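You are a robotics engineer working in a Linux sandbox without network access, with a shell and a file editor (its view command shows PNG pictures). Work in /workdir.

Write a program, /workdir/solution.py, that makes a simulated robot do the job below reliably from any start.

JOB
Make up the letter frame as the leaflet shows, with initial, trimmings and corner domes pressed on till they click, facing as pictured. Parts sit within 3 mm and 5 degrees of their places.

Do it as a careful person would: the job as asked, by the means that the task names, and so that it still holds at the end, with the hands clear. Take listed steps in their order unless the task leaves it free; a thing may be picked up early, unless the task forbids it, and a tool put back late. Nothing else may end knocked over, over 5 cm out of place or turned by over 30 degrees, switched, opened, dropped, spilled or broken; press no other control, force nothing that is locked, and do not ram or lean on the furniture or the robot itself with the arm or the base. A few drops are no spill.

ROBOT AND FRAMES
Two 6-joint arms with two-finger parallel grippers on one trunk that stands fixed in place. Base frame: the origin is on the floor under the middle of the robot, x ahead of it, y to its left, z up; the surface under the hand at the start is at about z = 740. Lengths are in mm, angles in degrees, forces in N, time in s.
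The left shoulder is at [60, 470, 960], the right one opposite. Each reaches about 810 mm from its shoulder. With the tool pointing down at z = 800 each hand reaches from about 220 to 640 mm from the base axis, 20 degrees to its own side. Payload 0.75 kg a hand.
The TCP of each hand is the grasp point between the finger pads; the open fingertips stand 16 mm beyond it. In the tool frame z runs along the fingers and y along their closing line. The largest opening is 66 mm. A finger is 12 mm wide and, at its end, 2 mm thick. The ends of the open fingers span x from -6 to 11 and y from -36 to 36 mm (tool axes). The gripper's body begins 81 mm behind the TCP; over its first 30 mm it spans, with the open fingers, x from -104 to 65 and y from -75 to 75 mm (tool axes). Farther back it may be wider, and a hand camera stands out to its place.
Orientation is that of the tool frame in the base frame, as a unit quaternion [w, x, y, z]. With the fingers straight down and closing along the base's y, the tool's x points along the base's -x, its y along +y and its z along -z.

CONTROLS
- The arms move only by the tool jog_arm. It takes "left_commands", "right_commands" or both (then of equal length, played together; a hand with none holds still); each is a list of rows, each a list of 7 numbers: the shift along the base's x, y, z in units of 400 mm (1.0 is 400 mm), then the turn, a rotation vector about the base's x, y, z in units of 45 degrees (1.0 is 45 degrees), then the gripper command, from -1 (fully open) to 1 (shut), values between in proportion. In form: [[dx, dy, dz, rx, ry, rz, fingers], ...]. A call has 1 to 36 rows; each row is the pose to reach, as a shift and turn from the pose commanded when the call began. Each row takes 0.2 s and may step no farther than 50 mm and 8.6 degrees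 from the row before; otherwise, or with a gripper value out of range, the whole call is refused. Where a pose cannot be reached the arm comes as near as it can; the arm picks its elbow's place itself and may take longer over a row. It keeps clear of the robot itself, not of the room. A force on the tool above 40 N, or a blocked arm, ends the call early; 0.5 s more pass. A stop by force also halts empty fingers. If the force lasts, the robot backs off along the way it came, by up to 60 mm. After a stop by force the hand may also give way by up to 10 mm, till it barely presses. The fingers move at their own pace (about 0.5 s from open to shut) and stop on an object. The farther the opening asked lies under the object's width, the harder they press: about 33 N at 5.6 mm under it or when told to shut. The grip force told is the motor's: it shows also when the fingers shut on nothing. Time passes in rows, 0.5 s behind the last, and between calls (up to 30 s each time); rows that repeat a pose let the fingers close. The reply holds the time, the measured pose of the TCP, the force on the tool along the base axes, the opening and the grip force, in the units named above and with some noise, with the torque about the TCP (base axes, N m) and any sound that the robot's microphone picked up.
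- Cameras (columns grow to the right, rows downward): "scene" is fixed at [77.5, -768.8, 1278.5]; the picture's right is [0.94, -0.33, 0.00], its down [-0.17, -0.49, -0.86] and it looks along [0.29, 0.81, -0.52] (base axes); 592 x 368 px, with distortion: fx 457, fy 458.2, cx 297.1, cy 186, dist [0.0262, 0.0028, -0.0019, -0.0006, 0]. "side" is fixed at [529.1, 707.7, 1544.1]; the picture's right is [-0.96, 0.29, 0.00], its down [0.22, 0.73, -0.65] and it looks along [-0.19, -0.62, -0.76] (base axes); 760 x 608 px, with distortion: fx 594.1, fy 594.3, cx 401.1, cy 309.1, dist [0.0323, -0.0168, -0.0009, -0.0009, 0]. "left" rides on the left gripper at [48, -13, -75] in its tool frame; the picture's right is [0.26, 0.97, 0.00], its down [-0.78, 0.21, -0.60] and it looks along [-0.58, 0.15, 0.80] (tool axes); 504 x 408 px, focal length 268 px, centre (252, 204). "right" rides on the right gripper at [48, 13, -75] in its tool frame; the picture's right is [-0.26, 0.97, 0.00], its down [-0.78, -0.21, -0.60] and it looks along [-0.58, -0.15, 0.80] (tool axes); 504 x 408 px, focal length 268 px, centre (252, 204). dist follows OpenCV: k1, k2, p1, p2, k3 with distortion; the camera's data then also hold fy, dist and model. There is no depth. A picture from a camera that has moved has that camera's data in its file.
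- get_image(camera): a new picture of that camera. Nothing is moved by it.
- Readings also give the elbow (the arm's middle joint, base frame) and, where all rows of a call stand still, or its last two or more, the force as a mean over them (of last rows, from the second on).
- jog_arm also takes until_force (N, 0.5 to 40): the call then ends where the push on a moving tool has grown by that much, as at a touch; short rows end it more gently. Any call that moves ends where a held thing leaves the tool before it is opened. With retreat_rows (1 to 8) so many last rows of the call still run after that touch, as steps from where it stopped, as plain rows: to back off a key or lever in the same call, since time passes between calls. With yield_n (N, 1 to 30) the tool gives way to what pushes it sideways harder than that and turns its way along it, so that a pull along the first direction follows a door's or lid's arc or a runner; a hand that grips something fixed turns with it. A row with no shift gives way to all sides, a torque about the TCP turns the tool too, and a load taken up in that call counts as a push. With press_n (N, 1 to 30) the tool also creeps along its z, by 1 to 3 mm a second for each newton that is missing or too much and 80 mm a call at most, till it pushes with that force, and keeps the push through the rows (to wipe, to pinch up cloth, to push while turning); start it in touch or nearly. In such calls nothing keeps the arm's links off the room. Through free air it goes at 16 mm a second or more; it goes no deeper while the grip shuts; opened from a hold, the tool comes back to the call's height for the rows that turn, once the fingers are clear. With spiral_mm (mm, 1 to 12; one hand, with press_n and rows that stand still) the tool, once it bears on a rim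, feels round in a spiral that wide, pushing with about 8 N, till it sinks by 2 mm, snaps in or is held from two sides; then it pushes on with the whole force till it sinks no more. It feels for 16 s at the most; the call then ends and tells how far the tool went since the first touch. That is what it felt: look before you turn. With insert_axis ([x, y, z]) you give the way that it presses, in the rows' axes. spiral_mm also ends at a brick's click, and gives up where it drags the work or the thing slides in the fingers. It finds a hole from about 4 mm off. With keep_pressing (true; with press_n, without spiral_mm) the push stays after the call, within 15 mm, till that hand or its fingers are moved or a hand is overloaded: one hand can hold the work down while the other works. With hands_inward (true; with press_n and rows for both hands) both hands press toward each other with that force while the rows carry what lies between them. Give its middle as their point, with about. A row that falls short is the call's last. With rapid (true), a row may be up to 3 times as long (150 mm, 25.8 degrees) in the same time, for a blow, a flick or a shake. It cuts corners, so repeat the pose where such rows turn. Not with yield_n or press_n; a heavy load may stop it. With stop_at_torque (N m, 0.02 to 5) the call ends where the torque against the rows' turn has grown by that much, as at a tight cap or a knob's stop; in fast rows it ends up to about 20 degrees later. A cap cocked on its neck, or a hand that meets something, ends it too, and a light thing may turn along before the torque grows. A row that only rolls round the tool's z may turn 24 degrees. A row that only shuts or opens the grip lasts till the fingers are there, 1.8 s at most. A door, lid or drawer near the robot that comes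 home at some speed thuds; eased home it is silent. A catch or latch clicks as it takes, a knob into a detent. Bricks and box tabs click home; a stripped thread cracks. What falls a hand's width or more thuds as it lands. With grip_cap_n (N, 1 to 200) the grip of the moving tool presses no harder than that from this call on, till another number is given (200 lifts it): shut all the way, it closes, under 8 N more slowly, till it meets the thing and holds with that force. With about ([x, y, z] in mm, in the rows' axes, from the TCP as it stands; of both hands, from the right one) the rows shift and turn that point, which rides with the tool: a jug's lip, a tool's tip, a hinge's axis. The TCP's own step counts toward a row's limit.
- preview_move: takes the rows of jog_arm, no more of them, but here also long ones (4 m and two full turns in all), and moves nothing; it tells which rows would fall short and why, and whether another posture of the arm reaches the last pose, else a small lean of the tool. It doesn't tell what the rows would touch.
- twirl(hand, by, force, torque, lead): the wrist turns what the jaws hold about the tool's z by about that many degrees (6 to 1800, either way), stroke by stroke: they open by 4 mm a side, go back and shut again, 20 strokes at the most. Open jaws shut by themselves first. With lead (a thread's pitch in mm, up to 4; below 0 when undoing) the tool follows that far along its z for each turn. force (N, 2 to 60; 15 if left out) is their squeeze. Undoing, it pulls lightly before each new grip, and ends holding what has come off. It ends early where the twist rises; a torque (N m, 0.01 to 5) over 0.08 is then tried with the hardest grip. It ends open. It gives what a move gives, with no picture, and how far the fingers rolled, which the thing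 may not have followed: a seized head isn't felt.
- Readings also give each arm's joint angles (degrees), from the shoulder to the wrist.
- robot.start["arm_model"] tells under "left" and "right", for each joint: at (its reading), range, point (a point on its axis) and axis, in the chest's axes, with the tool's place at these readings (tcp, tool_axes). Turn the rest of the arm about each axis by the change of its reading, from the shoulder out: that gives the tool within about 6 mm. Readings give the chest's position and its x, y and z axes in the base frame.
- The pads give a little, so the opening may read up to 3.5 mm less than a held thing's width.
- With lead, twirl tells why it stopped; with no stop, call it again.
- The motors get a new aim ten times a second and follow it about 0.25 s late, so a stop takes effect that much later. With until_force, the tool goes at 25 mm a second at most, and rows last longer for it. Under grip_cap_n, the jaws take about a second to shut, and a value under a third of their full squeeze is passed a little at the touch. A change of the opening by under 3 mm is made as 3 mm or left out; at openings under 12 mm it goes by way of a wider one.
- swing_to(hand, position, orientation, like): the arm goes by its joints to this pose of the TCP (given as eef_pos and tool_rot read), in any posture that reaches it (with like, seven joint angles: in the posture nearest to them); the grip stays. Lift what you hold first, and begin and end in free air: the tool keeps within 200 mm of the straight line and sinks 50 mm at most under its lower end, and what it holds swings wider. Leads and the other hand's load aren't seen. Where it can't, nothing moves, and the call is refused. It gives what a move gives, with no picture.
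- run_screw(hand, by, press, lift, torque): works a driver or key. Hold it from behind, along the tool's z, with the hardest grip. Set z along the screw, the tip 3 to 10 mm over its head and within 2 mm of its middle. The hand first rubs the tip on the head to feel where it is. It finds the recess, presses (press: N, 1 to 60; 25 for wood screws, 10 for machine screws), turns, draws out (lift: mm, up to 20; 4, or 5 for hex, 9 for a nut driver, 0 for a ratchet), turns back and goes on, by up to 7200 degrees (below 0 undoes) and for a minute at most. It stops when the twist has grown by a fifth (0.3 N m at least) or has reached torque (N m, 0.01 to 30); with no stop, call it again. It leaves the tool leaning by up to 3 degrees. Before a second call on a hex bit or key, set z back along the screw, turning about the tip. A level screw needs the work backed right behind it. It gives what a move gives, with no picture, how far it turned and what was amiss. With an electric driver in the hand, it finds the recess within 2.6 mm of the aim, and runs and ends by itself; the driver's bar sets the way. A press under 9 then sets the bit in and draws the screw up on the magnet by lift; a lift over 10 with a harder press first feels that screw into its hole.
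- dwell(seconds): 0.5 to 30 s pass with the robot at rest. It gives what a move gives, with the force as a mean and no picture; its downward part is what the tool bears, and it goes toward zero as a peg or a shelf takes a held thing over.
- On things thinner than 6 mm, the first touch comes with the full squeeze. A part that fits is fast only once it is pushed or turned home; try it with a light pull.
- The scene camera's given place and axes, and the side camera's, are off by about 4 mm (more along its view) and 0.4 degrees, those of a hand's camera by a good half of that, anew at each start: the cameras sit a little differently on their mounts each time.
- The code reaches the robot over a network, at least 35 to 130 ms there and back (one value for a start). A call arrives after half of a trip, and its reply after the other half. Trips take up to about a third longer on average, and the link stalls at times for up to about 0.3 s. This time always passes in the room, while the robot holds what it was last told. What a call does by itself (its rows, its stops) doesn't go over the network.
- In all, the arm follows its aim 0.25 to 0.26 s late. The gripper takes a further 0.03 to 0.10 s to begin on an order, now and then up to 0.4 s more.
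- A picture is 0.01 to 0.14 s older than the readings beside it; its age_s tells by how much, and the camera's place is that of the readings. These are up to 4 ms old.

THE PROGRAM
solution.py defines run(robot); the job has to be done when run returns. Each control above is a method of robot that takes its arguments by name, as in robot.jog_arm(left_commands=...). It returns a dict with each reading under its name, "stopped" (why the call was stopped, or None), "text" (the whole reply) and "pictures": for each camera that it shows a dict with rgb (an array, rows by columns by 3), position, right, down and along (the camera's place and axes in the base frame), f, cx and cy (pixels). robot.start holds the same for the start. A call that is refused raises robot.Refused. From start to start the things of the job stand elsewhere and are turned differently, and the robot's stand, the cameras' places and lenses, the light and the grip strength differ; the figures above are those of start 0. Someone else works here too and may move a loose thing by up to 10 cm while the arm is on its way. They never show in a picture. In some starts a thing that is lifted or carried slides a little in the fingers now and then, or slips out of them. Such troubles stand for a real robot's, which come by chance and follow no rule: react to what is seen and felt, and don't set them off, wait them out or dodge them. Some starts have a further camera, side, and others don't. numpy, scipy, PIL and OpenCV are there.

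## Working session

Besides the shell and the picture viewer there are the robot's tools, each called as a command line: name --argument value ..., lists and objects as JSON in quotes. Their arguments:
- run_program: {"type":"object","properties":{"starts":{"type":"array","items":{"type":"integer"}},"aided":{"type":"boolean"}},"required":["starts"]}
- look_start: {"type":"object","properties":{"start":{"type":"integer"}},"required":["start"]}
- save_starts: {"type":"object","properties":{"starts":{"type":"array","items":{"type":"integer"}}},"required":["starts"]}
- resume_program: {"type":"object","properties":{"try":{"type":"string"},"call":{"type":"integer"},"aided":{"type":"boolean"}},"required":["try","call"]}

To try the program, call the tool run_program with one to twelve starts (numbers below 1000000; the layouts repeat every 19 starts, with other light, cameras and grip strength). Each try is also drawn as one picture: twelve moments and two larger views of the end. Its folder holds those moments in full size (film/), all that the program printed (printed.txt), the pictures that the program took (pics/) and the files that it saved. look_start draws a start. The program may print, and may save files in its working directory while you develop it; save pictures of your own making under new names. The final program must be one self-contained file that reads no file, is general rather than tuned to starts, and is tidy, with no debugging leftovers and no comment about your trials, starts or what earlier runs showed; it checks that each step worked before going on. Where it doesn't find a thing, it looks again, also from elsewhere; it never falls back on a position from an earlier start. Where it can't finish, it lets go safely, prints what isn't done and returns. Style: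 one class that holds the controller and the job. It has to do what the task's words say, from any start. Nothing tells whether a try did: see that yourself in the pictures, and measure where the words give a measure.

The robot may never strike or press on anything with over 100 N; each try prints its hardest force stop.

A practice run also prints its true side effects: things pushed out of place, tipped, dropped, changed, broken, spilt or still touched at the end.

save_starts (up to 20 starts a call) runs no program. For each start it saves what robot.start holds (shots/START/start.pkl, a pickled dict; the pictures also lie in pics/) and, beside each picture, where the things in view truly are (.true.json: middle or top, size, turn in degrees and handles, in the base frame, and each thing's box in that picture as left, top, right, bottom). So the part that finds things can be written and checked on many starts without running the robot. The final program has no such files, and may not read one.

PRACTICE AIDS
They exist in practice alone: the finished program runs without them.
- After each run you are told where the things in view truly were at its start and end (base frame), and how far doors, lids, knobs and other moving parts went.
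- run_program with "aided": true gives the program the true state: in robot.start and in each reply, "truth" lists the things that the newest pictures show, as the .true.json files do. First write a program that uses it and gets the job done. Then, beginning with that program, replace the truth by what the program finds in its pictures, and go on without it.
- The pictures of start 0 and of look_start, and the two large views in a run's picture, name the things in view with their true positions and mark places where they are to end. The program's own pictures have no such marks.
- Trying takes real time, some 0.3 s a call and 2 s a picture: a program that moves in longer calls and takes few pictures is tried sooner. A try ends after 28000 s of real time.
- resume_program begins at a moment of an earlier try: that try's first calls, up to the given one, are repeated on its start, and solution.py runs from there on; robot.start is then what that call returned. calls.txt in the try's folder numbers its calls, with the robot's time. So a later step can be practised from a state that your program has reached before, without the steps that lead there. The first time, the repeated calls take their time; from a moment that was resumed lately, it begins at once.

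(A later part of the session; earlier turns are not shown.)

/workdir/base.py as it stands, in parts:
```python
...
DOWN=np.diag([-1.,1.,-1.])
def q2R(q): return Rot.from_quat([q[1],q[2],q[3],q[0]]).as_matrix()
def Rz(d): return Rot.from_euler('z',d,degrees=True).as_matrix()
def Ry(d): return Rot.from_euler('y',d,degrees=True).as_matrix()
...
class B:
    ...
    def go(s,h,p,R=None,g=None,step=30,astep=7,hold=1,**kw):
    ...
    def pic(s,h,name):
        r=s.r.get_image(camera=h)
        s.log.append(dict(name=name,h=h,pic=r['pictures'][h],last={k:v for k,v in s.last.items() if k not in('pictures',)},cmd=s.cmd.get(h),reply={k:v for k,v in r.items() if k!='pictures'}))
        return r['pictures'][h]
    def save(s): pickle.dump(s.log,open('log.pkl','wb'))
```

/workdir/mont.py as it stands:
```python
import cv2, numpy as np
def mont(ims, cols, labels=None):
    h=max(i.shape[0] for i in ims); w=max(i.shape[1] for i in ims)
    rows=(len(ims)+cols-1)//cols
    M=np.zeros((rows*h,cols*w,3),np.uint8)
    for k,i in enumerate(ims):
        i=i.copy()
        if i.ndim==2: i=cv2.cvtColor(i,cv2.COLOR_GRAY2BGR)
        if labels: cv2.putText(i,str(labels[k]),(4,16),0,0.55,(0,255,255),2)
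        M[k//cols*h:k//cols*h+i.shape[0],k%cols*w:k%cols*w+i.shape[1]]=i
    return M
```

run_program --starts '[0]' --aided true

```text
start 0: the program ran to its end; ended at 18 s after 21 calls; force stops 0; side effects: none; picture: runs/002_start0/film.png
truly, at the start (base frame, mm): long moulding middle [425.0, 238.0, 746.0], turned 1.0 degrees; short moulding middle [295.0, 308.0, 746.0], turned 7.0 degrees; long moulding middle [326.0, 381.0, 746.0], turned 168.0 degrees; short moulding middle [455.0, 456.0, 746.0], turned -8.0 degrees; mount card middle [265.0, 158.0, 752.0], turned -4.0 degrees; dotted initial middle [283.0, -49.0, 746.0], turned -108.0 degrees; corner dome middle [298.0, -162.0, 751.0], turned -97.0 degrees; corner dome middle [277.0, -335.0, 751.0], turned -97.0 degrees; corner dome middle [351.0, -227.0, 751.0], turned -97.0 degrees; corner dome middle [404.0, -292.0, 751.0], turned -97.0 degrees; large rose middle [411.0, -234.0, 755.0], turned -97.0 degrees; large rose middle [284.0, -277.0, 755.0], turned -27.0 degrees; small rose middle [358.0, -169.0, 753.0], turned -67.0 degrees; small rose middle [456.0, -356.0, 753.0], turned 43.0 degrees; medium rose middle [337.0, -342.0, 754.0], turned -87.0 degrees; leaf sprig middle [484.0, -191.0, 753.0], turned -47.0 degrees
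truly, at the end (base frame, mm): long moulding middle [425.0, 238.0, 746.0], turned 1.0 degrees; short moulding middle [295.0, 308.0, 746.0], turned 7.0 degrees; long moulding middle [326.0, 381.0, 746.0], turned 168.0 degrees; short moulding middle [455.0, 456.0, 746.0], turned -8.0 degrees; mount card middle [265.0, 158.0, 752.0], turned -4.0 degrees; dotted initial middle [283.0, -49.0, 746.0], turned -108.0 degrees; corner dome middle [298.0, -162.0, 751.0], turned -97.0 degrees; corner dome middle [277.0, -335.0, 751.0], turned -97.0 degrees; corner dome middle [351.0, -227.0, 751.0], turned -97.0 degrees; corner dome middle [404.0, -292.0, 751.0], turned -97.0 degrees; large rose middle [411.0, -234.0, 755.0], turned -97.0 degrees; large rose middle [284.0, -277.0, 755.0], turned -27.0 degrees; small rose middle [358.0, -169.0, 753.0], turned -67.0 degrees; small rose middle [456.0, -356.0, 753.0], turned 43.0 degrees; medium rose middle [337.0, -342.0, 754.0], turned -87.0 degrees; leaf sprig middle [484.0, -191.0, 753.0], turned -47.0 degrees
 {'name': 'large rose', 'centre': [411.0, -234.0, 755.0], 'size': [29.0, 29.0, 21.0], 'yaw': -97.0, 'tilt': 0, 'foot_top_z': [744.0, 765.0]}, {'name': 'large rose', 'centre': [284.0, -277.0, 755.0], 'size': [29.0, 29.0, 21.0], 'yaw': -27.0, 'tilt': 0, 'foot_top_z': [744.0, 765.0]}, {'name': 'small rose', 'centre': [358.0, -169.0, 753.0], 'size': [23.0, 23.0, 19.0], 'yaw': -67.0, 'tilt': 0, 'foot_top_z': [744.0, 762.0]}, {'name': 'small rose', 'centre': [456.0, -356.0, 753.0], 'size': [23.0, 23.0, 19.0], 'yaw': 43.0, 'tilt': 0, 'foot_top_z': [744.0, 762.0]}, {'name': 'medium rose', 'centre': [337.0, -342.0, 754.0], 'size': [26.0, 26.0, 20.0], 'yaw': -87.0, 'tilt': 0, 'foot_top_z': [744.0, 764.0]}, {'name': 'leaf sprig', 'centre':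 [484.0, -191.0, 753.0], 'size': [34.0, 34.0, 18.0], 'yaw': -47.0, 'tilt': 0, 'foot_top_z': [744.0, 762.0]}]
dict_keys(['stopped', 'text', 'time_s', 'left_eef_pos', 'left_tool_rot', 'left_ft_force', 'left_moment', 'left_gripper_width', 'left_gripper_force', 'left_joint angles', 'left_elbow', 'right_eef_pos', 'right_tool_rot', 'right_ft_force', 'right_moment', 'right_gripper_width', 'right_gripper_force', 'right_joint angles', 'right_elbow', "right joints allow a turn about the tool's z of", 'chest position', 'chest axes', 'truth', 'pictures'])
time_s: 1.6
left_eef_pos: [269.2, 107.7, 1068.2]
left_tool_rot: [-0.004, 0.001, 1.0, 0.006]
left_ft_force: [0.4, -1.1, 1.6]
left_moment: [0.16, 0.05, 0.02]
left_gripper_width: 66.0
left_gripper_force: 0.1
left_joint angles: [60.0, 12.4, 0.0, 72.3, 0.0, 96.1, 59.9]
left_elbow: [121.0, 364.2, 1240.1]
right_eef_pos: [379.3, -121.2, 955.6]
right_tool_rot: [0.133, -0.002, 0.991, 0.005]
right_ft_force: [-0.2, 0.1, 3.0]
right_moment: [-0.12, 0.11, -0.07]
right_gripper_width: 66.0
right_gripper_force: 0.0
right_joint angles: [52.4, 17.7, 0.0, 87.5, -12.9, 65.4, 56.6]
right_elbow: [150.1, -353.0, 1228.0]
right joints allow a turn about the tool's z of: [110.0, -230.0]
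chest position: [-0.1, -0.1, 959.9]
chest axes: [[1.0, 0.0, 0.0], [0.0, 1.0, 0.0], [0.0, 0.0, 1.0]]
dict_keys([])
dict_keys(['stopped', 'text', 'taken', 'truth']) taken
[-1.7  0.  -0.2] [-7.9, -8.1, -2.9]
[ -0.4 -21.9  -1.4] [-2.3, -4.3, -0.7]
[  -0.4 -101.8   -1.4] [-2.4, -3.7, -0.4]
[  -4.8 -100.1  -14.6] [5.8, 5.5, -1.8]
[  -3.6 -102.7   -0.6] [-4.8, -6.6, -0.5]
[  -3.2 -102.4   -2.5] [-6.7, -8.8, -0.7]
[  -6.9 -102.3  -14.2] [5.2, 5.8, -3.2]
[-4.500e+00 -1.051e+02  1.000e-01] [-3.9, -5.5, 0.6]
[  -4.9 -104.5   -1.1] [-5.2, -8.5, 1.6]
```

```bash
cd /workdir; ls runs/002_start0 runs/002_start0/pics; cat runs/002_start0/calls.txt | cut -c1-400; python3 -c "
import pickle
L=pickle.load(open('runs/002_start0/log.pkl','rb'))
for l in L[1:4]: print(l['name'],l['cmd'][0]); print(l['last']['text'])
"
```

```text
runs/002_start0:
calls.txt
film
film.png
log.pkl
pics
printed.txt
solution.py

runs/002_start0/pics:
000_left.json
000_left.png
000_right.json
000_right.png
000_scene.json
000_scene.png
000_side.json
000_side.png
002_right.json
002_right.png
006_right.json
006_right.png
008_right.json
008_right.png
010_right.json
010_right.png
012_right.json
012_right.png
015_right.json
015_right.png
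017_right.json
017_right.png
019_right.json
019_right.png
022_right.json
022_right.png
024_right.json
024_right.png
1 1.6 s jog_arm
2 1.7 s get_image
3 3.9 s jog_arm
4 5.5 s jog_arm
5 5.6 s get_image
6 6.9 s jog_arm
7 7.0 s get_image
8 7.8 s jog_arm
9 7.9 s get_image
10 10.1 s jog_arm
11 10.2 s get_image
12 11.6 s jog_arm
13 11.7 s get_image
14 13.1 s jog_arm
15 13.2 s get_image
16 15.2 s jog_arm
17 15.3 s get_image
18 16.7 s jog_arm
19 16.7 s get_image
20 18.1 s jog_arm
21 18.2 s get_image
l930_-70 [480. -70. 960.]
time_s: 5.5
left_eef_pos: [300.0, 298.2, 1001.5]
left_tool_rot: [-0.01, -0.001, 1.0, 0.005]
left_ft_force: [4.4, -3.5, 1.9]
left_moment: [0.05, 0.11, 0.05]
left_gripper_width: 66.0
left_gripper_force: 0.0
left_joint angles: [35.5, -10.0, 0.0, 112.4, 0.2, 78.9, 35.5]
left_elbow: [65.9, 465.9, 1266.2]
right_eef_pos: [478.3, -70.0, 959.8]
right_tool_rot: [0.174, -0.002, 0.985, 0.005]
right_ft_force: [-7.9, -8.1, -2.9]
right_moment: [0.16, -0.03, 0.03]
right_gripper_width: 66.0
right_gripper_force: 0.1
right_joint angles: [48.7, 37.6, 0.0, 55.0, -15.1, 74.0, 50.9]
right_elbow: [212.1, -297.1, 1160.9]
right joints allow a turn about the tool's z of: [120.0, -220.0]
chest position: [-0.1, -0.1, 959.9]
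chest axes: [[1.0, 0.0, 0.0], [0.0, 1.0, 0.0], [0.0, 0.0, 1.0]]
l930_10 [480.  10. 960.]
time_s: 6.9
left_eef_pos: [300.1, 298.2, 1001.3]
left_tool_rot: [-0.01, -0.001, 1.0, 0.005]
left_ft_force: [4.4, -3.3, 1.7]
left_moment: [0.07, 0.11, 0.04]
left_gripper_width: 66.0
left_gripper_force: 0.0
left_joint angles: [35.5, -10.0, 0.0, 112.5, 0.2, 78.8, 35.5]
left_elbow: [64.8, 466.0, 1266.1]
right_eef_pos: [479.6, -11.9, 958.6]
right_tool_rot: [0.174, 0.0, 0.985, 0.003]
right_ft_force: [-2.3, -4.3, -0.7]
right_moment: [0.16, -0.06, 0.05]
right_gripper_width: 66.0
right_gripper_force: 0.0
right_joint angles: [52.4, 58.9, 0.0, 15.2, -15.5, 93.0, 49.8]
right_elbow: [234.9, -242.0, 1064.2]
right hand out of reach, approached as far as the arm can: row 3 (row 3: the arm is stretched; short by 21.0 mm and 0.0 degrees)
right joints allow a turn about the tool's z of: [120.0, -220.0]
chest position: [-0.1, -0.1, 959.9]
chest axes: [[1.0, 0.0, 0.0], [0.0, 1.0, 0.0], [0.0, 0.0, 1.0]]
l930_90 [480.  90. 960.]
time_s: 7.8
left_eef_pos: [300.1, 298.3, 1001.3]
left_tool_rot: [-0.01, -0.001, 1.0, 0.005]
left_ft_force: [4.4, -2.7, 1.3]
left_moment: [0.07, 0.15, 0.06]
left_gripper_width: 66.0
left_gripper_force: 0.0
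left_joint angles: [35.4, -10.0, 0.0, 112.5, 0.2, 78.8, 35.5]
left_elbow: [64.8, 466.0, 1266.1]
right_eef_pos: [479.6, -11.8, 958.6]
right_tool_rot: [0.174, 0.0, 0.985, 0.004]
right_ft_force: [-2.4, -3.7, -0.4]
right_moment: [0.12, -0.07, 0.02]
right_gripper_width: 66.0
right_gripper_force: 0.1
right_joint angles: [52.4, 58.9, 0.0, 15.2, -15.5, 93.0, 49.8]
right_elbow: [234.9, -242.0, 1064.2]
right hand out of reach, approached as far as the arm can: row 1 (row 1: the arm is stretched; short by 26.0 mm and 0.0 degrees)
right joints allow a turn about the tool's z of: [120.0, -220.0]
chest position: [-0.1, -0.1, 959.9]
chest axes: [[1.0, 0.0, 0.0], [0.0, 1.0, 0.0], [0.0, 0.0, 1.0]]
```

```bash
cd /workdir; python3 -c "
import pickle
from mont import *
L=pickle.load(open('runs/002_start0/log.pkl','rb'))
ims=[cv2.resize(cv2.rotate(l['pic']['rgb'][...,::-1],cv2.ROTATE_180),None,fx=2,fy=2,interpolation=cv2.INTER_CUBIC) for l in [L[2],L[5]]]
cv2.imwrite('v/a.png',mont(ims,2))
for s in range(19):
    d=pickle.load(open(f'shots/{s}/start.pkl','rb'))
    print(s,d['chest position'],d['arm_model']['left']['point'][1],d['arm_model']['right']['point'][1],d['left_eef_pos'],d['right_eef_pos'],list(d['pictures']),d['pictures']['left']['f'],d['pictures']['right']['f'],d['pictures']['left']['rgb'].shape)
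"
```

```text
0 [-0.1, -0.1, 959.9] [60.0, 470.0, 0.0] [60.0, -470.0, 0.0] [269.2, 107.7, 1068.3] [322.0, -148.5, 1032.2] ['scene', 'right', 'left', 'side'] 267.5 267.5 (408, 504, 3)
1 [0.1, 0.2, 960.1] [60.0, 470.0, 0.0] [60.0, -470.0, 0.0] [340.2, 98.3, 1004.3] [263.1, -121.8, 1071.4] ['scene', 'right', 'left', 'side'] 267.5 267.5 (408, 504, 3)
2 [0.2, 0.0, 960.2] [60.0, 470.0, 0.0] [60.0, -470.0, 0.0] [338.4, 105.0, 1009.3] [449.2, -270.4, 973.5] ['scene', 'right', 'left', 'side'] 267.5 267.5 (408, 504, 3)
3 [-0.2, -0.1, 959.8] [60.0, 470.0, 0.0] [60.0, -470.0, 0.0] [342.5, 87.6, 1025.9] [326.1, -137.9, 1006.7] ['scene', 'right', 'left', 'side'] 267.5 267.5 (408, 504, 3)
4 [-0.0, -0.2, 960.0] [60.0, 470.0, 0.0] [60.0, -470.0, 0.0] [281.8, 68.7, 1077.3] [376.0, -182.8, 977.5] ['scene', 'right', 'left', 'side'] 267.5 267.5 (408, 504, 3)
5 [0.0, -0.0, 960.0] [60.0, 470.0, 0.0] [60.0, -470.0, 0.0] [288.9, -12.5, 946.3] [343.8, -302.4, 1075.1] ['scene', 'right', 'left', 'side'] 267.5 267.5 (408, 504, 3)
6 [-0.2, -0.1, 959.9] [60.0, 470.0, 0.0] [60.0, -470.0, 0.0] [282.0, 67.7, 1071.9] [314.3, -162.8, 1060.8] ['scene', 'right', 'left', 'side'] 267.5 267.5 (408, 504, 3)
7 [-0.1, -0.0, 960.1] [60.0, 470.0, 0.0] [60.0, -470.0, 0.0] [278.5, 82.6, 1069.0] [369.0, -196.5, 1037.8] ['scene', 'right', 'left', 'side'] 267.5 267.5 (408, 504, 3)
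8 [-0.0, 0.1, 960.1] [60.0, 470.0, 0.0] [60.0, -470.0, 0.0] [344.5, 83.5, 1025.5] [390.9, -307.1, 1018.5] ['scene', 'right', 'left', 'side'] 267.5 267.5 (408, 504, 3)
9 [0.1, 0.0, 960.1] [60.0, 470.0, 0.0] [60.0, -470.0, 0.0] [338.0, 106.2, 1025.4] [365.4, -203.2, 1014.3] ['scene', 'right', 'left', 'side'] 267.5 267.5 (408, 504, 3)
10 [0.1, -0.0, 960.0] [60.0, 470.0, 0.0] [60.0, -470.0, 0.0] [334.8, 115.9, 1000.5] [307.1, -176.1, 1066.2] ['scene', 'right', 'left', 'side'] 267.5 267.5 (408, 504, 3)
11 [0.1, 0.0, 960.0] [60.0, 470.0, 0.0] [60.0, -470.0, 0.0] [347.5, 67.8, 1014.9] [356.4, -217.8, 1038.3] ['scene', 'right', 'left', 'side'] 267.5 267.5 (408, 504, 3)
12 [-0.2, -0.0, 960.1] [60.0, 470.0, 0.0] [60.0, -470.0, 0.0] [286.2, 46.9, 1058.3] [332.8, -253.4, 1041.4] ['scene', 'right', 'left', 'side'] 267.5 267.5 (408, 504, 3)
13 [0.1, -0.0, 960.0] [60.0, 470.0, 0.0] [60.0, -470.0, 0.0] [352.3, 32.0, 982.4] [362.5, -291.0, 1068.3] ['scene', 'right', 'left', 'side'] 267.5 267.5 (408, 504, 3)
14 [-0.1, -0.0, 959.9] [60.0, 470.0, 0.0] [60.0, -470.0, 0.0] [338.8, 103.6, 1004.6] [449.1, -286.7, 1008.6] ['scene', 'right', 'left', 'side'] 267.5 267.5 (408, 504, 3)
15 [0.0, 0.1, 959.9] [60.0, 470.0, 0.0] [60.0, -470.0, 0.0] [345.1, 80.4, 1025.1] [368.3, -198.4, 1019.1] ['scene', 'right', 'left', 'side'] 267.5 267.5 (408, 504, 3)
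16 [-0.0, -0.0, 960.1] [60.0, 470.0, 0.0] [60.0, -470.0, 0.0] [354.0, 6.7, 985.4] [461.0, -362.6, 989.2] ['scene', 'right', 'left', 'side'] 267.5 267.5 (408, 504, 3)
17 [-0.0, -0.1, 959.9] [60.0, 470.0, 0.0] [60.0, -470.0, 0.0] [268.0, 111.0, 1072.1] [278.8, -80.8, 1073.0] ['scene', 'right', 'left', 'side'] 267.5 267.5 (408, 504, 3)
18 [0.0, 0.1, 960.1] [60.0, 470.0, 0.0] [60.0, -470.0, 0.0] [338.3, 105.7, 1025.6] [375.3, -184.5, 995.4] ['scene', 'right', 'left', 'side'] 267.5 267.5 (408, 504, 3)
```

View /workdir/v/a.png

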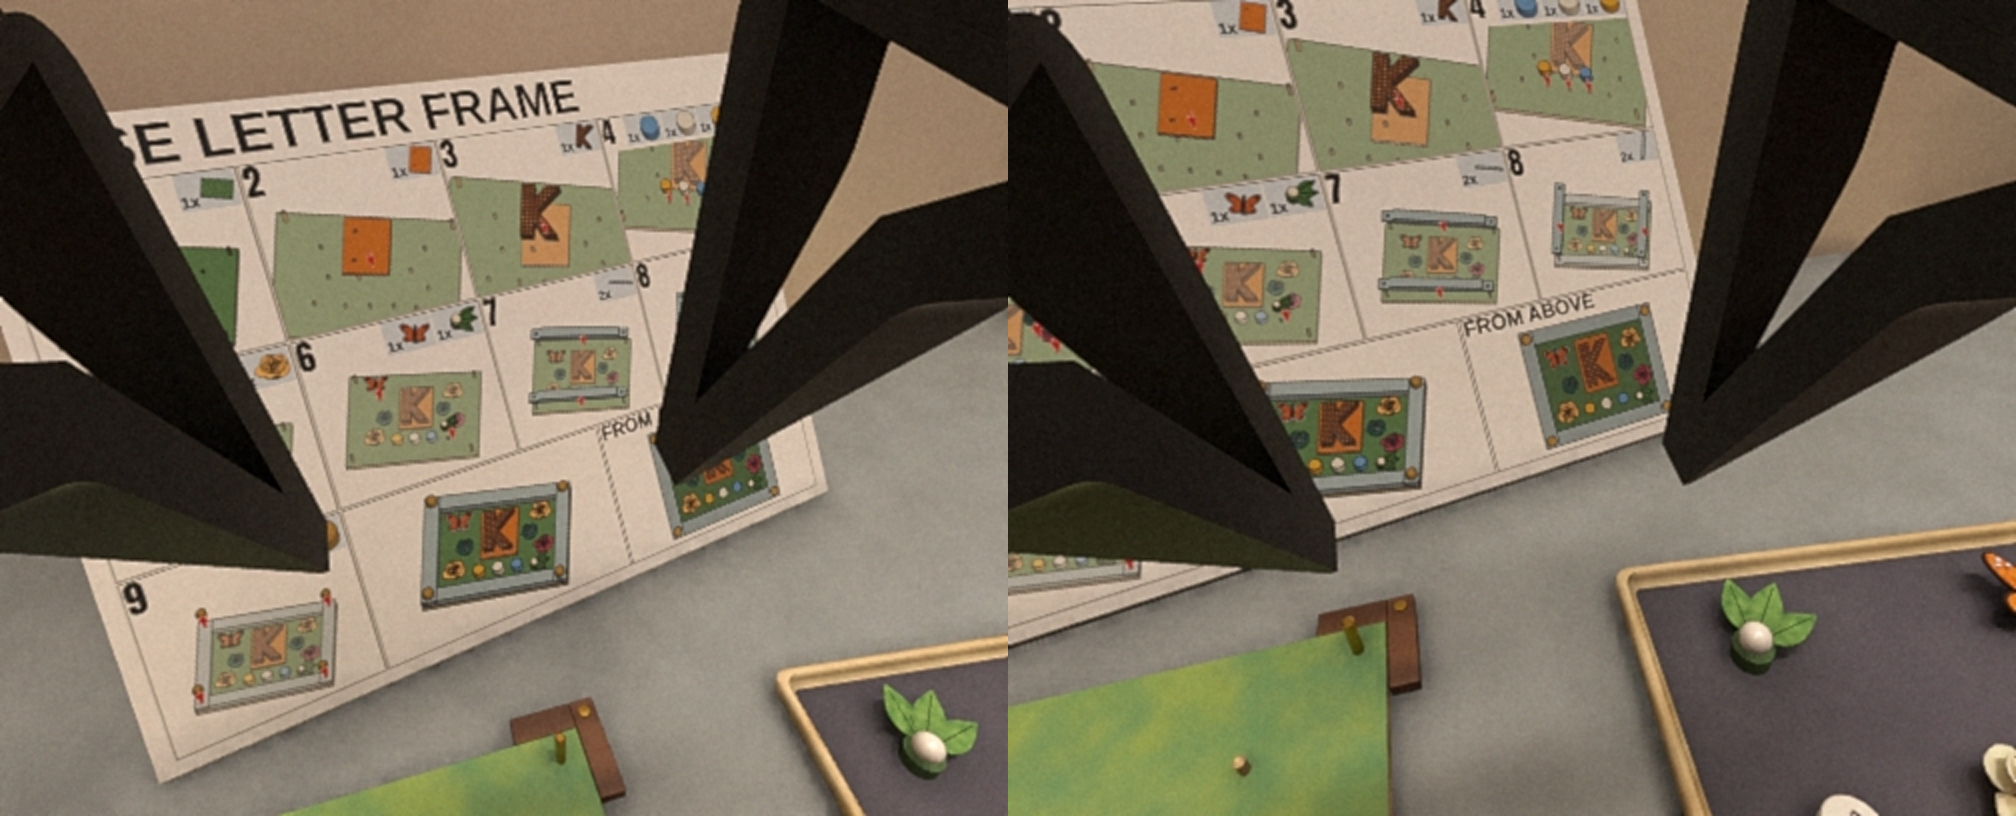

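```bash
cd /workdir; cat > geo.py <<'E'
import numpy as np, cv2, pickle, json
from scipy.spatial.transform import Rotation as Rot
def camR(p): return np.array([p['right'],p['down'],p['along']],float).T
def K(p): return np.array([[p['f'],0,p['cx']],[0,p.get('fy',p['f']),p['cy']],[0,0,1.]])
def rays(p,uv):
    uv=np.array(uv,float).reshape(-1,1,2)
    n=cv2.undistortPoints(uv,K(p),np.array(p.get('dist',np.zeros(5)),float)).reshape(-1,2)
    return np.c_[n,np.ones(len(n))]@camR(p).T
def onz(p,uv,z):
    d=rays(p,uv); c=np.array(p['position'],float)
    return c+d*((z-c[2])/d[:,2])[:,None]
def proj(p,X):
    X=(np.array(X,float).reshape(-1,3)-p['position'])@camR(p)
    return cv2.projectPoints(X,np.zeros(3),np.zeros(3),K(p),np.array(p.get('dist',np.zeros(5)),float))[0].reshape(-1,2)
def tri(ps,uvs):
    A=np.zeros((3,3));b=np.zeros(3)
    for p,uv in zip(ps,uvs):
        d=rays(p,uv)[0]; d/=np.linalg.norm(d); M=np.eye(3)-np.outer(d,d); A+=M; b+=M@p['position']
    return np.linalg.solve(A,b)
E
python3 -c "
from geo import *
np.set_printoptions(precision=1,suppress=True)
d=pickle.load(open('shots/0/start.pkl','rb'));P=d['pictures']
print(onz(P['scene'],[(490,245),(356,157)],740))
print(tri([P['scene'],P['side']],[(413,44),(72,125)]))
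print(tri([P['scene'],P['side']],[(356,157),(279,378)]))
print(onz(P['side'],[(279,285),(379,264),(415,365),(297,391)],746))
print(json.dumps(d['arm_model']))
"
```

```text
[[ 645.2 -250.3  740. ]
 [ 565.5  156.2  740. ]]
[ 665.1   26.8 1096.2]
[559.7 144.1 747.1]
[[526.7 -57.6 746. ]
 [338.4 -55.9 746. ]
 [344.5 183.  746. ]
 [537.3 175.7 746. ]]
{"left": {"at": [59.99, 12.38, 0.0, 72.31, 0.02, 96.1, 59.86], "range": [[-175.0, 175.0], [-104.0, 70.0], [0.0, 0.0], [2.0, 178.0], [-175.0, 175.0], [-105.0, 126.0], [-175.0, 175.0]], "point": [[60.0, 470.0, -48.0], [60.0, 470.0, 0.0], [60.0, 470.0, 0.0], [121.2, 363.9, 280.3], [220.8, 191.5, 298.8], [270.6, 105.3, 308.0], [269.9, 106.5, 203.3]], "axis": [[0.0, 0.0, -1.0], [0.866, 0.5001, 0.0], [0.0, 0.0, 0.0], [0.866, 0.5001, 0.0], [-0.4979, 0.8623, -0.0926], [0.866, 0.5001, -0.0003], [0.0072, -0.0118, 0.9999]], "slides": [false, false, false, false, false, false, false], "tcp": [269.3, 107.6, 108.3], "tool_axes": [[-1.0, 0.0015, 0.0064], [0.0015, 0.9999, 0.0118], [-0.0064, 0.0118, -0.9999]]}, "right": {"at": [50.85, 11.25, 0.0, 80.79, 0.01, 88.57, 50.72], "range": [[-175.0, 175.0], [-104.0, 70.0], [0.0, 0.0], [2.0, 178.0], [-175.0, 175.0], [-105.0, 126.0], [-175.0, 175.0]], "point": [[60.0, -470.0, -48.1], [60.0, -470.0, 0.0], [60.0, -470.0, 0.0], [133.8, -379.3, 282.6], [260.0, -224.3, 275.5], [323.1, -146.8, 272.0], [322.4, -147.7, 167.2]], "axis": [[0.0, 0.0, 1.0], [-0.7755, 0.6314, 0.0], [0.0, 0.0, 0.0], [-0.7755, 0.6314, 0.0], [0.631, 0.775, -0.0356], [-0.7754, 0.6314, 0.0001], [-0.0068, -0.0081, -0.9999]], "slides": [false, false, false, false, false, false, false], "tcp": [321.9, -148.5, 72.2], "tool_axes": [[-1.0, -0.0014, 0.006], [-0.0014, 1.0, -0.0081], [-0.006, -0.0081, -1.0]]}}
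```

```bash
cd /workdir; cat >> base.py <<'E'
SH={'left':np.array([60.,470,960]),'right':np.array([60.,-470,960])}
def ik(h,p,R):
    w=np.array(p,float)-200*R[:,2]-SH[h]
    psi=np.arctan2(w[1],w[0]); r=np.hypot(w[0],w[1]); D=np.hypot(r,w[2]); a,b=305.9,300.
    if D>a+b-.5: return None
    th=np.arctan2(r,w[2]); up=th-np.arccos((a*a+D*D-b*b)/(2*a*D)); fo=th+np.arccos((b*b+D*D-a*a)/(2*b*D))
    q1=np.degrees(up)-11.31; q3=np.degrees(fo)-q1
    F=Rz(np.degrees(psi))@Ry(np.degrees(fo)); M=F.T@R
    a4,a5,a6=Rot.from_matrix(M).as_euler('ZYZ',degrees=True)
    return np.array([np.degrees(psi),q1,q3,a4,a5,a6])
CAMP={'left':np.array([48,-13,-75.]),'right':np.array([48,13,-75.])}
CAMR={'left':np.array([[.2588,.9659,0],[-.7768,.2081,-.5944],[-.5741,.1538,.8042]]).T,'right':np.array([[-.2588,.9659,0],[-.7768,-.2081,-.5944],[-.5741,-.1538,.8042]]).T}
E
python3 -c "
from geo import *
from base import *
np.set_printoptions(precision=4,suppress=True)
d=pickle.load(open('shots/0/start.pkl','rb'));P=d['pictures']
print(tri([P['scene'],P['side']],[(413,44),(131,318)]))
print(tri([P['scene'],P['side']],[(585,96),(72,125)]))
for h in ('left','right'):
    Ms=[];ps=[]
    for s in range(19):
        d=pickle.load(open(f'shots/{s}/start.pkl','rb'));P=d['pictures']
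        R=q2R(d[h+'_tool_rot']); Ms.append(R.T@camR(P[h])); ps.append(R.T@(P[h]['position']-d[h+'_eef_pos']))
    print(np.mean(Ms,0).T,np.std(Ms,0).max(),np.mean(ps,0),np.std(ps,0))
    print(ik(h,d[h+'_eef_pos'],R),d[h+'_joint angles'])
"
```

```text
[ 705.5273  184.748  1000.2827]
[ 778.3223 -235.3381 1009.1703]
[[ 0.2563  0.9666 -0.0004]
 [-0.7758  0.2054 -0.5966]
 [-0.5766  0.1532  0.8025]] 0.0011655958855823396 [ 47.6192 -12.5829 -75.4963] [0.5718 0.6149 0.1561]
[-52.6551  20.4036  68.5723   0.0743  91.6881 -52.6533] [52.7, 20.5, 0.0, 68.4, 0.0, 91.8, 52.6]
[[-0.2563  0.9666  0.0002]
 [-0.7759 -0.2056 -0.5965]
 [-0.5765 -0.153   0.8026]] 0.0010853097026493 [ 47.71    12.7389 -74.8864] [0.8029 0.8734 0.149 ]
[42.1757 13.9359 83.976  -0.0328 82.7355 42.0655] [42.2, 14.0, 0.0, 84.0, -0.1, 82.7, 42.1]
```

```bash
cd /workdir; python3 -c "
from geo import *
from base import *
np.set_printoptions(precision=2,suppress=True)
for s in range(19):
    d=pickle.load(open(f'shots/{s}/start.pkl','rb'));P=d['pictures']; o=[]
    for h in ('left','right'):
        R=q2R(d[h+'_tool_rot']); o.append(R.T@(P[h]['position']-d[h+'_eef_pos'])); o.append(Rot.from_matrix(R.T@camR(P[h])@CAMR[h].T).as_rotvec(degrees=True))
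    print(s,*o)
for l in pickle.load(open('runs/002_start0/log.pkl','rb')):
    d=l['last'];h='right';R=q2R(d[h+'_tool_rot']);p=l['pic']
    print(R.T@(p['position']-d[h+'_eef_pos']),Rot.from_matrix(R.T@camR(p)@CAMR[h].T).as_rotvec(degrees=True),p['age_s'],p.keys())
"
cat > e2.py <<'E'
def run(robot):
    b=B(robot)
    BL=np.array([562,150,742.]);BR=np.array([645,-250,742.]);TL=np.array([705,184,1003.])
    u=(BR-BL)/np.linalg.norm(BR-BL); v=TL-BL; v-=u*(u@v); H=np.linalg.norm(v); v/=H
    n=np.cross(u,v)
    print(H,n)
    def look(h,a,c,d,name):
        T=BL+u*a+v*c
        Rc=np.array([-u,v,-n]).T
        Rt=Rc@CAMR[h].T
        Rt=Rot.from_matrix(Rt).as_matrix()
        p=T+n*d-v*0.3*d*0+Rt@(-CAMP[h])+v*0.25*d
        q=ik(h,p,Rt); print(name,p,q)
        if q is None or q[1]>68: return
        b.go(h,p,Rt,hold=2); b.pic(h,name)
    b.go('left',[300,300,1000])
    for c in (40,125,215):
        for a in (340,260) if c!=125 else (260,340):
            look('right',a,c,135,f'r{a}_{c}')
    b.go('right',[350,-250,1000],DOWN)
    for c in (215,125,40):
        for a in (60,150) if c!=125 else (150,60):
            look('left',a,c,135,f'l{a}_{c}')
    b.save()
E
cat base.py e2.py > solution.py; python3 -c "
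exec(open('solution.py').read())
class F:
    start=pickle.load(open('shots/0/start.pkl','rb'))
    def jog_arm(s,**k): return s.start
    def get_image(s,**k): return s.start
run(F())"; rm log.pkl
```

```text
0 [ 48.18 -13.09 -75.38] [-0.03 -0.17  0.09] [ 48.03  11.5  -74.71] [ 0.04 -0.07 -0.17]
1 [ 48.23 -12.34 -75.54] [-0.12 -0.12  0.21] [ 48.77  12.65 -74.84] [ 0.01 -0.17 -0.05]
2 [ 47.23 -13.44 -75.66] [-0.05 -0.1   0.1 ] [ 46.43  12.19 -75.09] [ 0.06 -0.12 -0.19]
3 [ 47.23 -11.69 -75.23] [-0.12 -0.26  0.21] [ 48.22  14.   -74.93] [ 0.14 -0.15 -0.03]
4 [ 46.68 -13.24 -75.55] [-0.06 -0.16  0.12] [ 46.42  12.94 -74.82] [ 0.13 -0.15 -0.12]
5 [ 47.25 -13.59 -75.44] [-0.03 -0.06  0.26] [ 46.58  11.59 -74.78] [-0.   -0.05 -0.08]
6 [ 47.35 -12.39 -75.47] [-0.05 -0.05  0.07] [ 47.22  13.44 -74.96] [ 0.05 -0.11 -0.27]
7 [ 47.63 -12.04 -75.54] [-0.08 -0.25  0.13] [ 48.37  13.59 -75.03] [ 0.12 -0.16 -0.12]
8 [ 47.   -11.89 -75.47] [-0.11 -0.04  0.14] [ 47.42  13.89 -74.89] [-0.02 -0.04 -0.19]
9 [ 48.4  -12.54 -75.44] [-0.06 -0.28  0.22] [ 48.37  12.4  -74.52] [ 0.07 -0.15 -0.07]
10 [ 48.22 -13.54 -75.15] [-0.06 -0.2   0.1 ] [ 47.25  11.44 -74.79] [ 0.05 -0.21 -0.13]
11 [ 47.25 -13.09 -75.68] [-0.02 -0.18  0.03] [ 46.9   12.44 -74.7 ] [ 0.03 -0.22 -0.2 ]
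12 [ 47.08 -12.34 -75.41] [-0.08 -0.3   0.21] [ 47.07  13.74 -74.9 ] [-0.   -0.11 -0.13]
13 [ 47.01 -11.99 -75.78] [-0.07 -0.04  0.21] [ 47.63  13.79 -75.08] [ 0.07 -0.11 -0.2 ]
14 [ 47.25 -11.95 -75.34] [-0.1  -0.03  0.17] [ 47.45  13.29 -75.14] [-0.05 -0.11 -0.15]
15 [ 48.38 -12.49 -75.47] [-0.1  -0.18  0.13] [ 49.02  12.35 -74.84] [ 0.03 -0.19 -0.13]
16 [ 48.11 -12.94 -75.61] [-0.06 -0.1   0.11] [ 48.    11.5  -74.98] [-0.05 -0.08 -0.21]
17 [ 48.63 -12.84 -75.74] [-0.03 -0.16  0.13] [ 48.65  11.9  -74.96] [ 0.1  -0.24 -0.16]
18 [ 47.65 -11.64 -75.54] [ 0.01 -0.15  0.14] [ 48.67  13.4  -74.92] [ 0.14 -0.24 -0.19]
[ 47.75  11.41 -75.04] [ 0.11 -0.09 -0.21] 0.121 dict_keys(['position', 'right', 'down', 'along', 'f', 'cx', 'cy', 'age_s', 'rgb'])
[ 48.14  11.7  -75.03] [ 0.05 -0.06 -0.16] 0.12 dict_keys(['position', 'right', 'down', 'along', 'f', 'cx', 'cy', 'age_s', 'rgb'])
[ 47.71  11.39 -74.91] [-0.05 -0.04 -0.19] 0.108 dict_keys(['position', 'right', 'down', 'along', 'f', 'cx', 'cy', 'age_s', 'rgb'])
[ 47.81  11.52 -74.93] [ 0.06 -0.05 -0.21] 0.107 dict_keys(['position', 'right', 'down', 'along', 'f', 'cx', 'cy', 'age_s', 'rgb'])
[ 48.2   11.75 -74.78] [ 0.01 -0.14 -0.15] 0.112 dict_keys(['position', 'right', 'down', 'along', 'f', 'cx', 'cy', 'age_s', 'rgb'])
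[ 48.11  11.56 -74.83] [ 0.09 -0.12 -0.21] 0.133 dict_keys(['position', 'right', 'down', 'along', 'f', 'cx', 'cy', 'age_s', 'rgb'])
[ 48.17  11.72 -74.86] [ 0.05 -0.12 -0.17] 0.122 dict_keys(['position', 'right', 'down', 'along', 'f', 'cx', 'cy', 'age_s', 'rgb'])
[ 48.21  11.46 -74.81] [-0.02 -0.12 -0.23] 0.133 dict_keys(['position', 'right', 'down', 'along', 'f', 'cx', 'cy', 'age_s', 'rgb'])
[ 48.14  11.53 -74.98] [ 0.01 -0.07 -0.24] 0.111 dict_keys(['position', 'right', 'down', 'along', 'f', 'cx', 'cy', 'age_s', 'rgb'])
[ 47.98  11.59 -75.08] [-0.03 -0.06 -0.12] 0.123 dict_keys(['position', 'right', 'down', 'along', 'f', 'cx', 'cy', 'age_s', 'rgb'])
299.5130143832199 [-0.85323948 -0.17704719  0.49054732]
r340_40 [ 625.82148138 -184.13755265  824.40802516] [29.00130096 50.99345866 57.52509252 -9.31419613 48.67582122  7.02787123]
r260_40 [ 609.56770714 -105.80611054  824.40802516] [ 36.51613656  59.5112181   40.78049884 -11.66258809  58.09331205
  14.08235646]
r260_125 [650.39456617 -97.33453729 898.47826229] None
r340_125 [ 666.6483404  -175.6659794   898.47826229] None
r340_215 [ 709.87677937 -166.69607831  976.9055722 ] None
r260_215 [693.62300513 -88.3646362  976.9055722 ] None
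l60_215 [652.9336302  107.72873698 976.9055722 ] None
l150_215 [671.21912621  19.6058646  976.9055722 ] None
l150_125 [627.99068725  10.63596352 898.47826229] None
l60_125 [609.70519123  98.75883589 898.47826229] None
l60_40 [568.87833221  90.28726264 824.40802516] [-42.75116952  59.42751029  40.94613148  21.28870907  66.53426901
 -45.77817679]
l150_40 [587.16382823   2.16439027 824.40802516] None
```

```bash
cd /workdir; cat > e2.py <<'E'
def run(robot):
    b=B(robot)
    BL=np.array([562,150,742.]);BR=np.array([645,-250,742.]);TL=np.array([705,184,1003.])
    u=(BR-BL)/np.linalg.norm(BR-BL); v=TL-BL; v-=u*(u@v); H=np.linalg.norm(v); v/=H
    n=np.cross(u,v)
    def look(h,a,c,d,name):
        T=BL+u*a+v*c
        for d in range(d,260,10):
          for yaw in (12,24,36) if h=='right' else (0,-12,-24):
            Rt=Rz(yaw)@Ry(-45)@DOWN
            ray=Rt@CAMR[h]@np.array([0,-0.33,1.]); ray/=np.linalg.norm(ray)
            p=T-ray*d-Rt@CAMP[h]
            q=ik(h,p,Rt)
            pts=np.array([[0,36,16],[0,-36,16],[-104,75,-81],[-104,-75,-81],[-120,0,-60]])@Rt.T+p
            if q is None or q[1]>67 or ((pts-BL)@n).min()<25 or pts[:,2].min()<790: continue
            print(name,d,yaw,p,q)
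            b.go(h,p,Rt,hold=2); b.pic(h,name); return
    b.go('left',[300,300,1000])
    b.go('right',[450,-200,900],Ry(-45)@DOWN)
    for c in (50,135,220):
        for a in (340,250) if c!=135 else (250,340):
            look('right',a,c,110,f'r{a}_{c}')
    b.go('right',[400,-250,1000])
    b.go('right',[350,-250,1000],DOWN)
    b.go('left',[450,200,1000],Ry(-45)@DOWN)
    for c in (220,135,50):
        for a in (60,160) if c!=135 else (160,60):
            look('left',a,c,110,f'l{a}_{c}')
    b.save()
E
cat base.py e2.py > solution.py; cat > dry.py <<'E'
exec(open('solution.py').read())
class F:
    start=pickle.load(open('shots/0/start.pkl','rb'))
    def jog_arm(s,**k): return s.start
    def get_image(s,**k): return s.start
np.set_printoptions(precision=1,suppress=True)
run(F())
E
python3 dry.py; rm log.pkl
```

```text
r340_50 130 12 [ 628.1 -186.2  826.1] [ 30.6  43.7  80.3 -46.9  18.   58.8]
r250_50 130 12 [609.9 -98.1 826.1] [ 39.8  50.3  67.1 -44.1  28.3  60.9]
r250_135 130 12 [650.7 -89.6 900.1] [ 37.8  53.4  46.  -27.4  42.   40. ]
r340_135 130 12 [ 669.  -177.7  900.1] [ 29.2  44.5  63.  -23.9  31.   33.2]
r340_220 130 12 [ 709.8 -169.3  974.2] [ 27.9  55.4  27.9 -14.   53.6  19.8]
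r250_220 160 24 [668.6 -95.1 988. ] [33.5 53.9 28.2 -8.3 53.6 11.7]
l60_220 140 0 [642.9 114.9 978.8] [-38.8  49.4  38.6  31.4  58.3 -47.4]
l160_220 180 -24 [633.5  43.3 997.1] [-39.7  57.8  18.8  12.8  60.1 -17.7]
l160_135 150 -12 [614.7  17.2 909.3] [-45.5  62.6  26.2  28.5  54.9 -42.4]
l60_135 140 0 [602.1 106.4 904.7] [-42.2  44.6  61.9  41.9  45.3 -64.9]
l60_50 140 0 [561.3  97.9 830.6] [-46.   46.4  73.9  54.5  38.6 -83.8]
l160_50 150 -12 [573.9   8.7 835.2] [-49.   58.1  49.5  40.2  41.2 -60.5]
```

run_program --starts '[0]'

```text
start 0: the program ran to its end; ended at 35 s after 29 calls; force stops 0; side effects: none; picture: runs/003_start0/film.png
truly, at the start (base frame, mm): long moulding middle [425.0, 238.0, 746.0], turned 1.0 degrees; short moulding middle [295.0, 308.0, 746.0], turned 7.0 degrees; long moulding middle [326.0, 381.0, 746.0], turned 168.0 degrees; short moulding middle [455.0, 456.0, 746.0], turned -8.0 degrees; mount card middle [265.0, 158.0, 752.0], turned -4.0 degrees; dotted initial middle [283.0, -49.0, 746.0], turned -108.0 degrees; corner dome middle [298.0, -162.0, 751.0], turned -97.0 degrees; corner dome middle [277.0, -335.0, 751.0], turned -97.0 degrees; corner dome middle [351.0, -227.0, 751.0], turned -97.0 degrees; corner dome middle [404.0, -292.0, 751.0], turned -97.0 degrees; large rose middle [411.0, -234.0, 755.0], turned -97.0 degrees; large rose middle [284.0, -277.0, 755.0], turned -27.0 degrees; small rose middle [358.0, -169.0, 753.0], turned -67.0 degrees; small rose middle [456.0, -356.0, 753.0], turned 43.0 degrees; medium rose middle [337.0, -342.0, 754.0], turned -87.0 degrees; leaf sprig middle [484.0, -191.0, 753.0], turned -47.0 degrees
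truly, at the end (base frame, mm): long moulding middle [425.0, 238.0, 746.0], turned 1.0 degrees; short moulding middle [295.0, 308.0, 746.0], turned 7.0 degrees; long moulding middle [326.0, 381.0, 746.0], turned 168.0 degrees; short moulding middle [455.0, 456.0, 746.0], turned -8.0 degrees; mount card middle [265.0, 158.0, 752.0], turned -4.0 degrees; dotted initial middle [283.0, -49.0, 746.0], turned -108.0 degrees; corner dome middle [298.0, -162.0, 751.0], turned -97.0 degrees; corner dome middle [277.0, -335.0, 751.0], turned -97.0 degrees; corner dome middle [351.0, -227.0, 751.0], turned -97.0 degrees; corner dome middle [404.0, -292.0, 751.0], turned -97.0 degrees; large rose middle [411.0, -234.0, 755.0], turned -97.0 degrees; large rose middle [284.0, -277.0, 755.0], turned -27.0 degrees; small rose middle [358.0, -169.0, 753.0], turned -67.0 degrees; small rose middle [456.0, -356.0, 753.0], turned 43.0 degrees; medium rose middle [337.0, -342.0, 754.0], turned -87.0 degrees; leaf sprig middle [484.0, -191.0, 753.0], turned -47.0 degrees
r340_50 130 12 [ 628.13884661 -186.20158635  826.06454695] [ 30.62049738  43.74081008  80.25711081 -46.86455329  18.02279895
  58.82540166]
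r250_50 130 12 [609.85335059 -98.07871397 826.06454695] [ 39.77127419  50.2817263   67.11536149 -44.10767114  28.25343893
  60.91557497]
r250_135 130 12 [650.68020962 -89.60714073 900.13478408] [ 37.80882927  53.40576607  46.01334826 -27.4202678   41.95131211
  39.97731623]
r340_135 130 12 [ 668.96570563 -177.7300131   900.13478408] [ 29.18496642  44.49120734  63.04245728 -23.93230918  30.99853117
  33.16365722]
r340_220 130 12 [ 709.79256466 -169.25843985  974.20502121] [ 27.94665214  55.41095672  27.94085412 -13.96757898  53.59704028
  19.81945383]
r250_220 160 24 [668.57342322 -95.14350916 987.9555679 ] [33.50344721 53.90976566 28.20392943 -8.34288461 53.57387511 11.72749372]
l60_220 140 0 [642.92180075 114.86047802 978.78853678] [-38.81292834  49.40140983  38.58118476  31.40048615  58.28183814
 -47.42331201]
l160_220 180 -24 [633.45898467  43.27067482 997.12259903] [-39.72845581  57.8230883   18.76542953  12.77069534  60.12818785
 -17.70320848]
l160_135 150 -12 [614.74365423  17.16716567 909.3018152 ] [-45.4787022   62.61504414  26.23493466  28.48656105  54.86669718
 -42.40578883]
l60_135 140 0 [602.09494173 106.38890477 904.71829964] [-42.22372811  44.62773875  61.86993665  41.9170209   45.3418257
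 -64.94145786]
l60_50 140 0 [561.2680827   97.91733152 830.64806251] [-45.95774612  46.40060554  73.89559295  54.50040054  38.6337843
 -83.77273796]
l160_50 150 -12 [573.91679521   8.69559242 835.23157807] [-48.98943807  58.13407288  49.47477723  40.2185825   41.21463138
 -60.50259268]
```

```bash
cd /workdir; python3 -c "
import pickle
from mont import *
L={l['name']:l for l in pickle.load(open('runs/003_start0/log.pkl','rb'))}
f=lambda n,s=3,c=(60,180,444,408):cv2.resize(cv2.rotate(L[n]['pic']['rgb'][...,::-1],cv2.ROTATE_180)[c[1]:c[3],c[0]:c[2]],None,fx=s,fy=s,interpolation=cv2.INTER_CUBIC)
cv2.imwrite('v/a.png',mont([f(n,2.4,(60,130,444,408)) for n in ['r340_50','r250_50','r340_220','r340_135']],2))
cv2.imwrite('v/b.png',mont([f(n,2.4,(60,130,444,408)) for n in ['l60_135','l160_135','r250_220','l160_220']],2))
"
```

```text
(no output)
```

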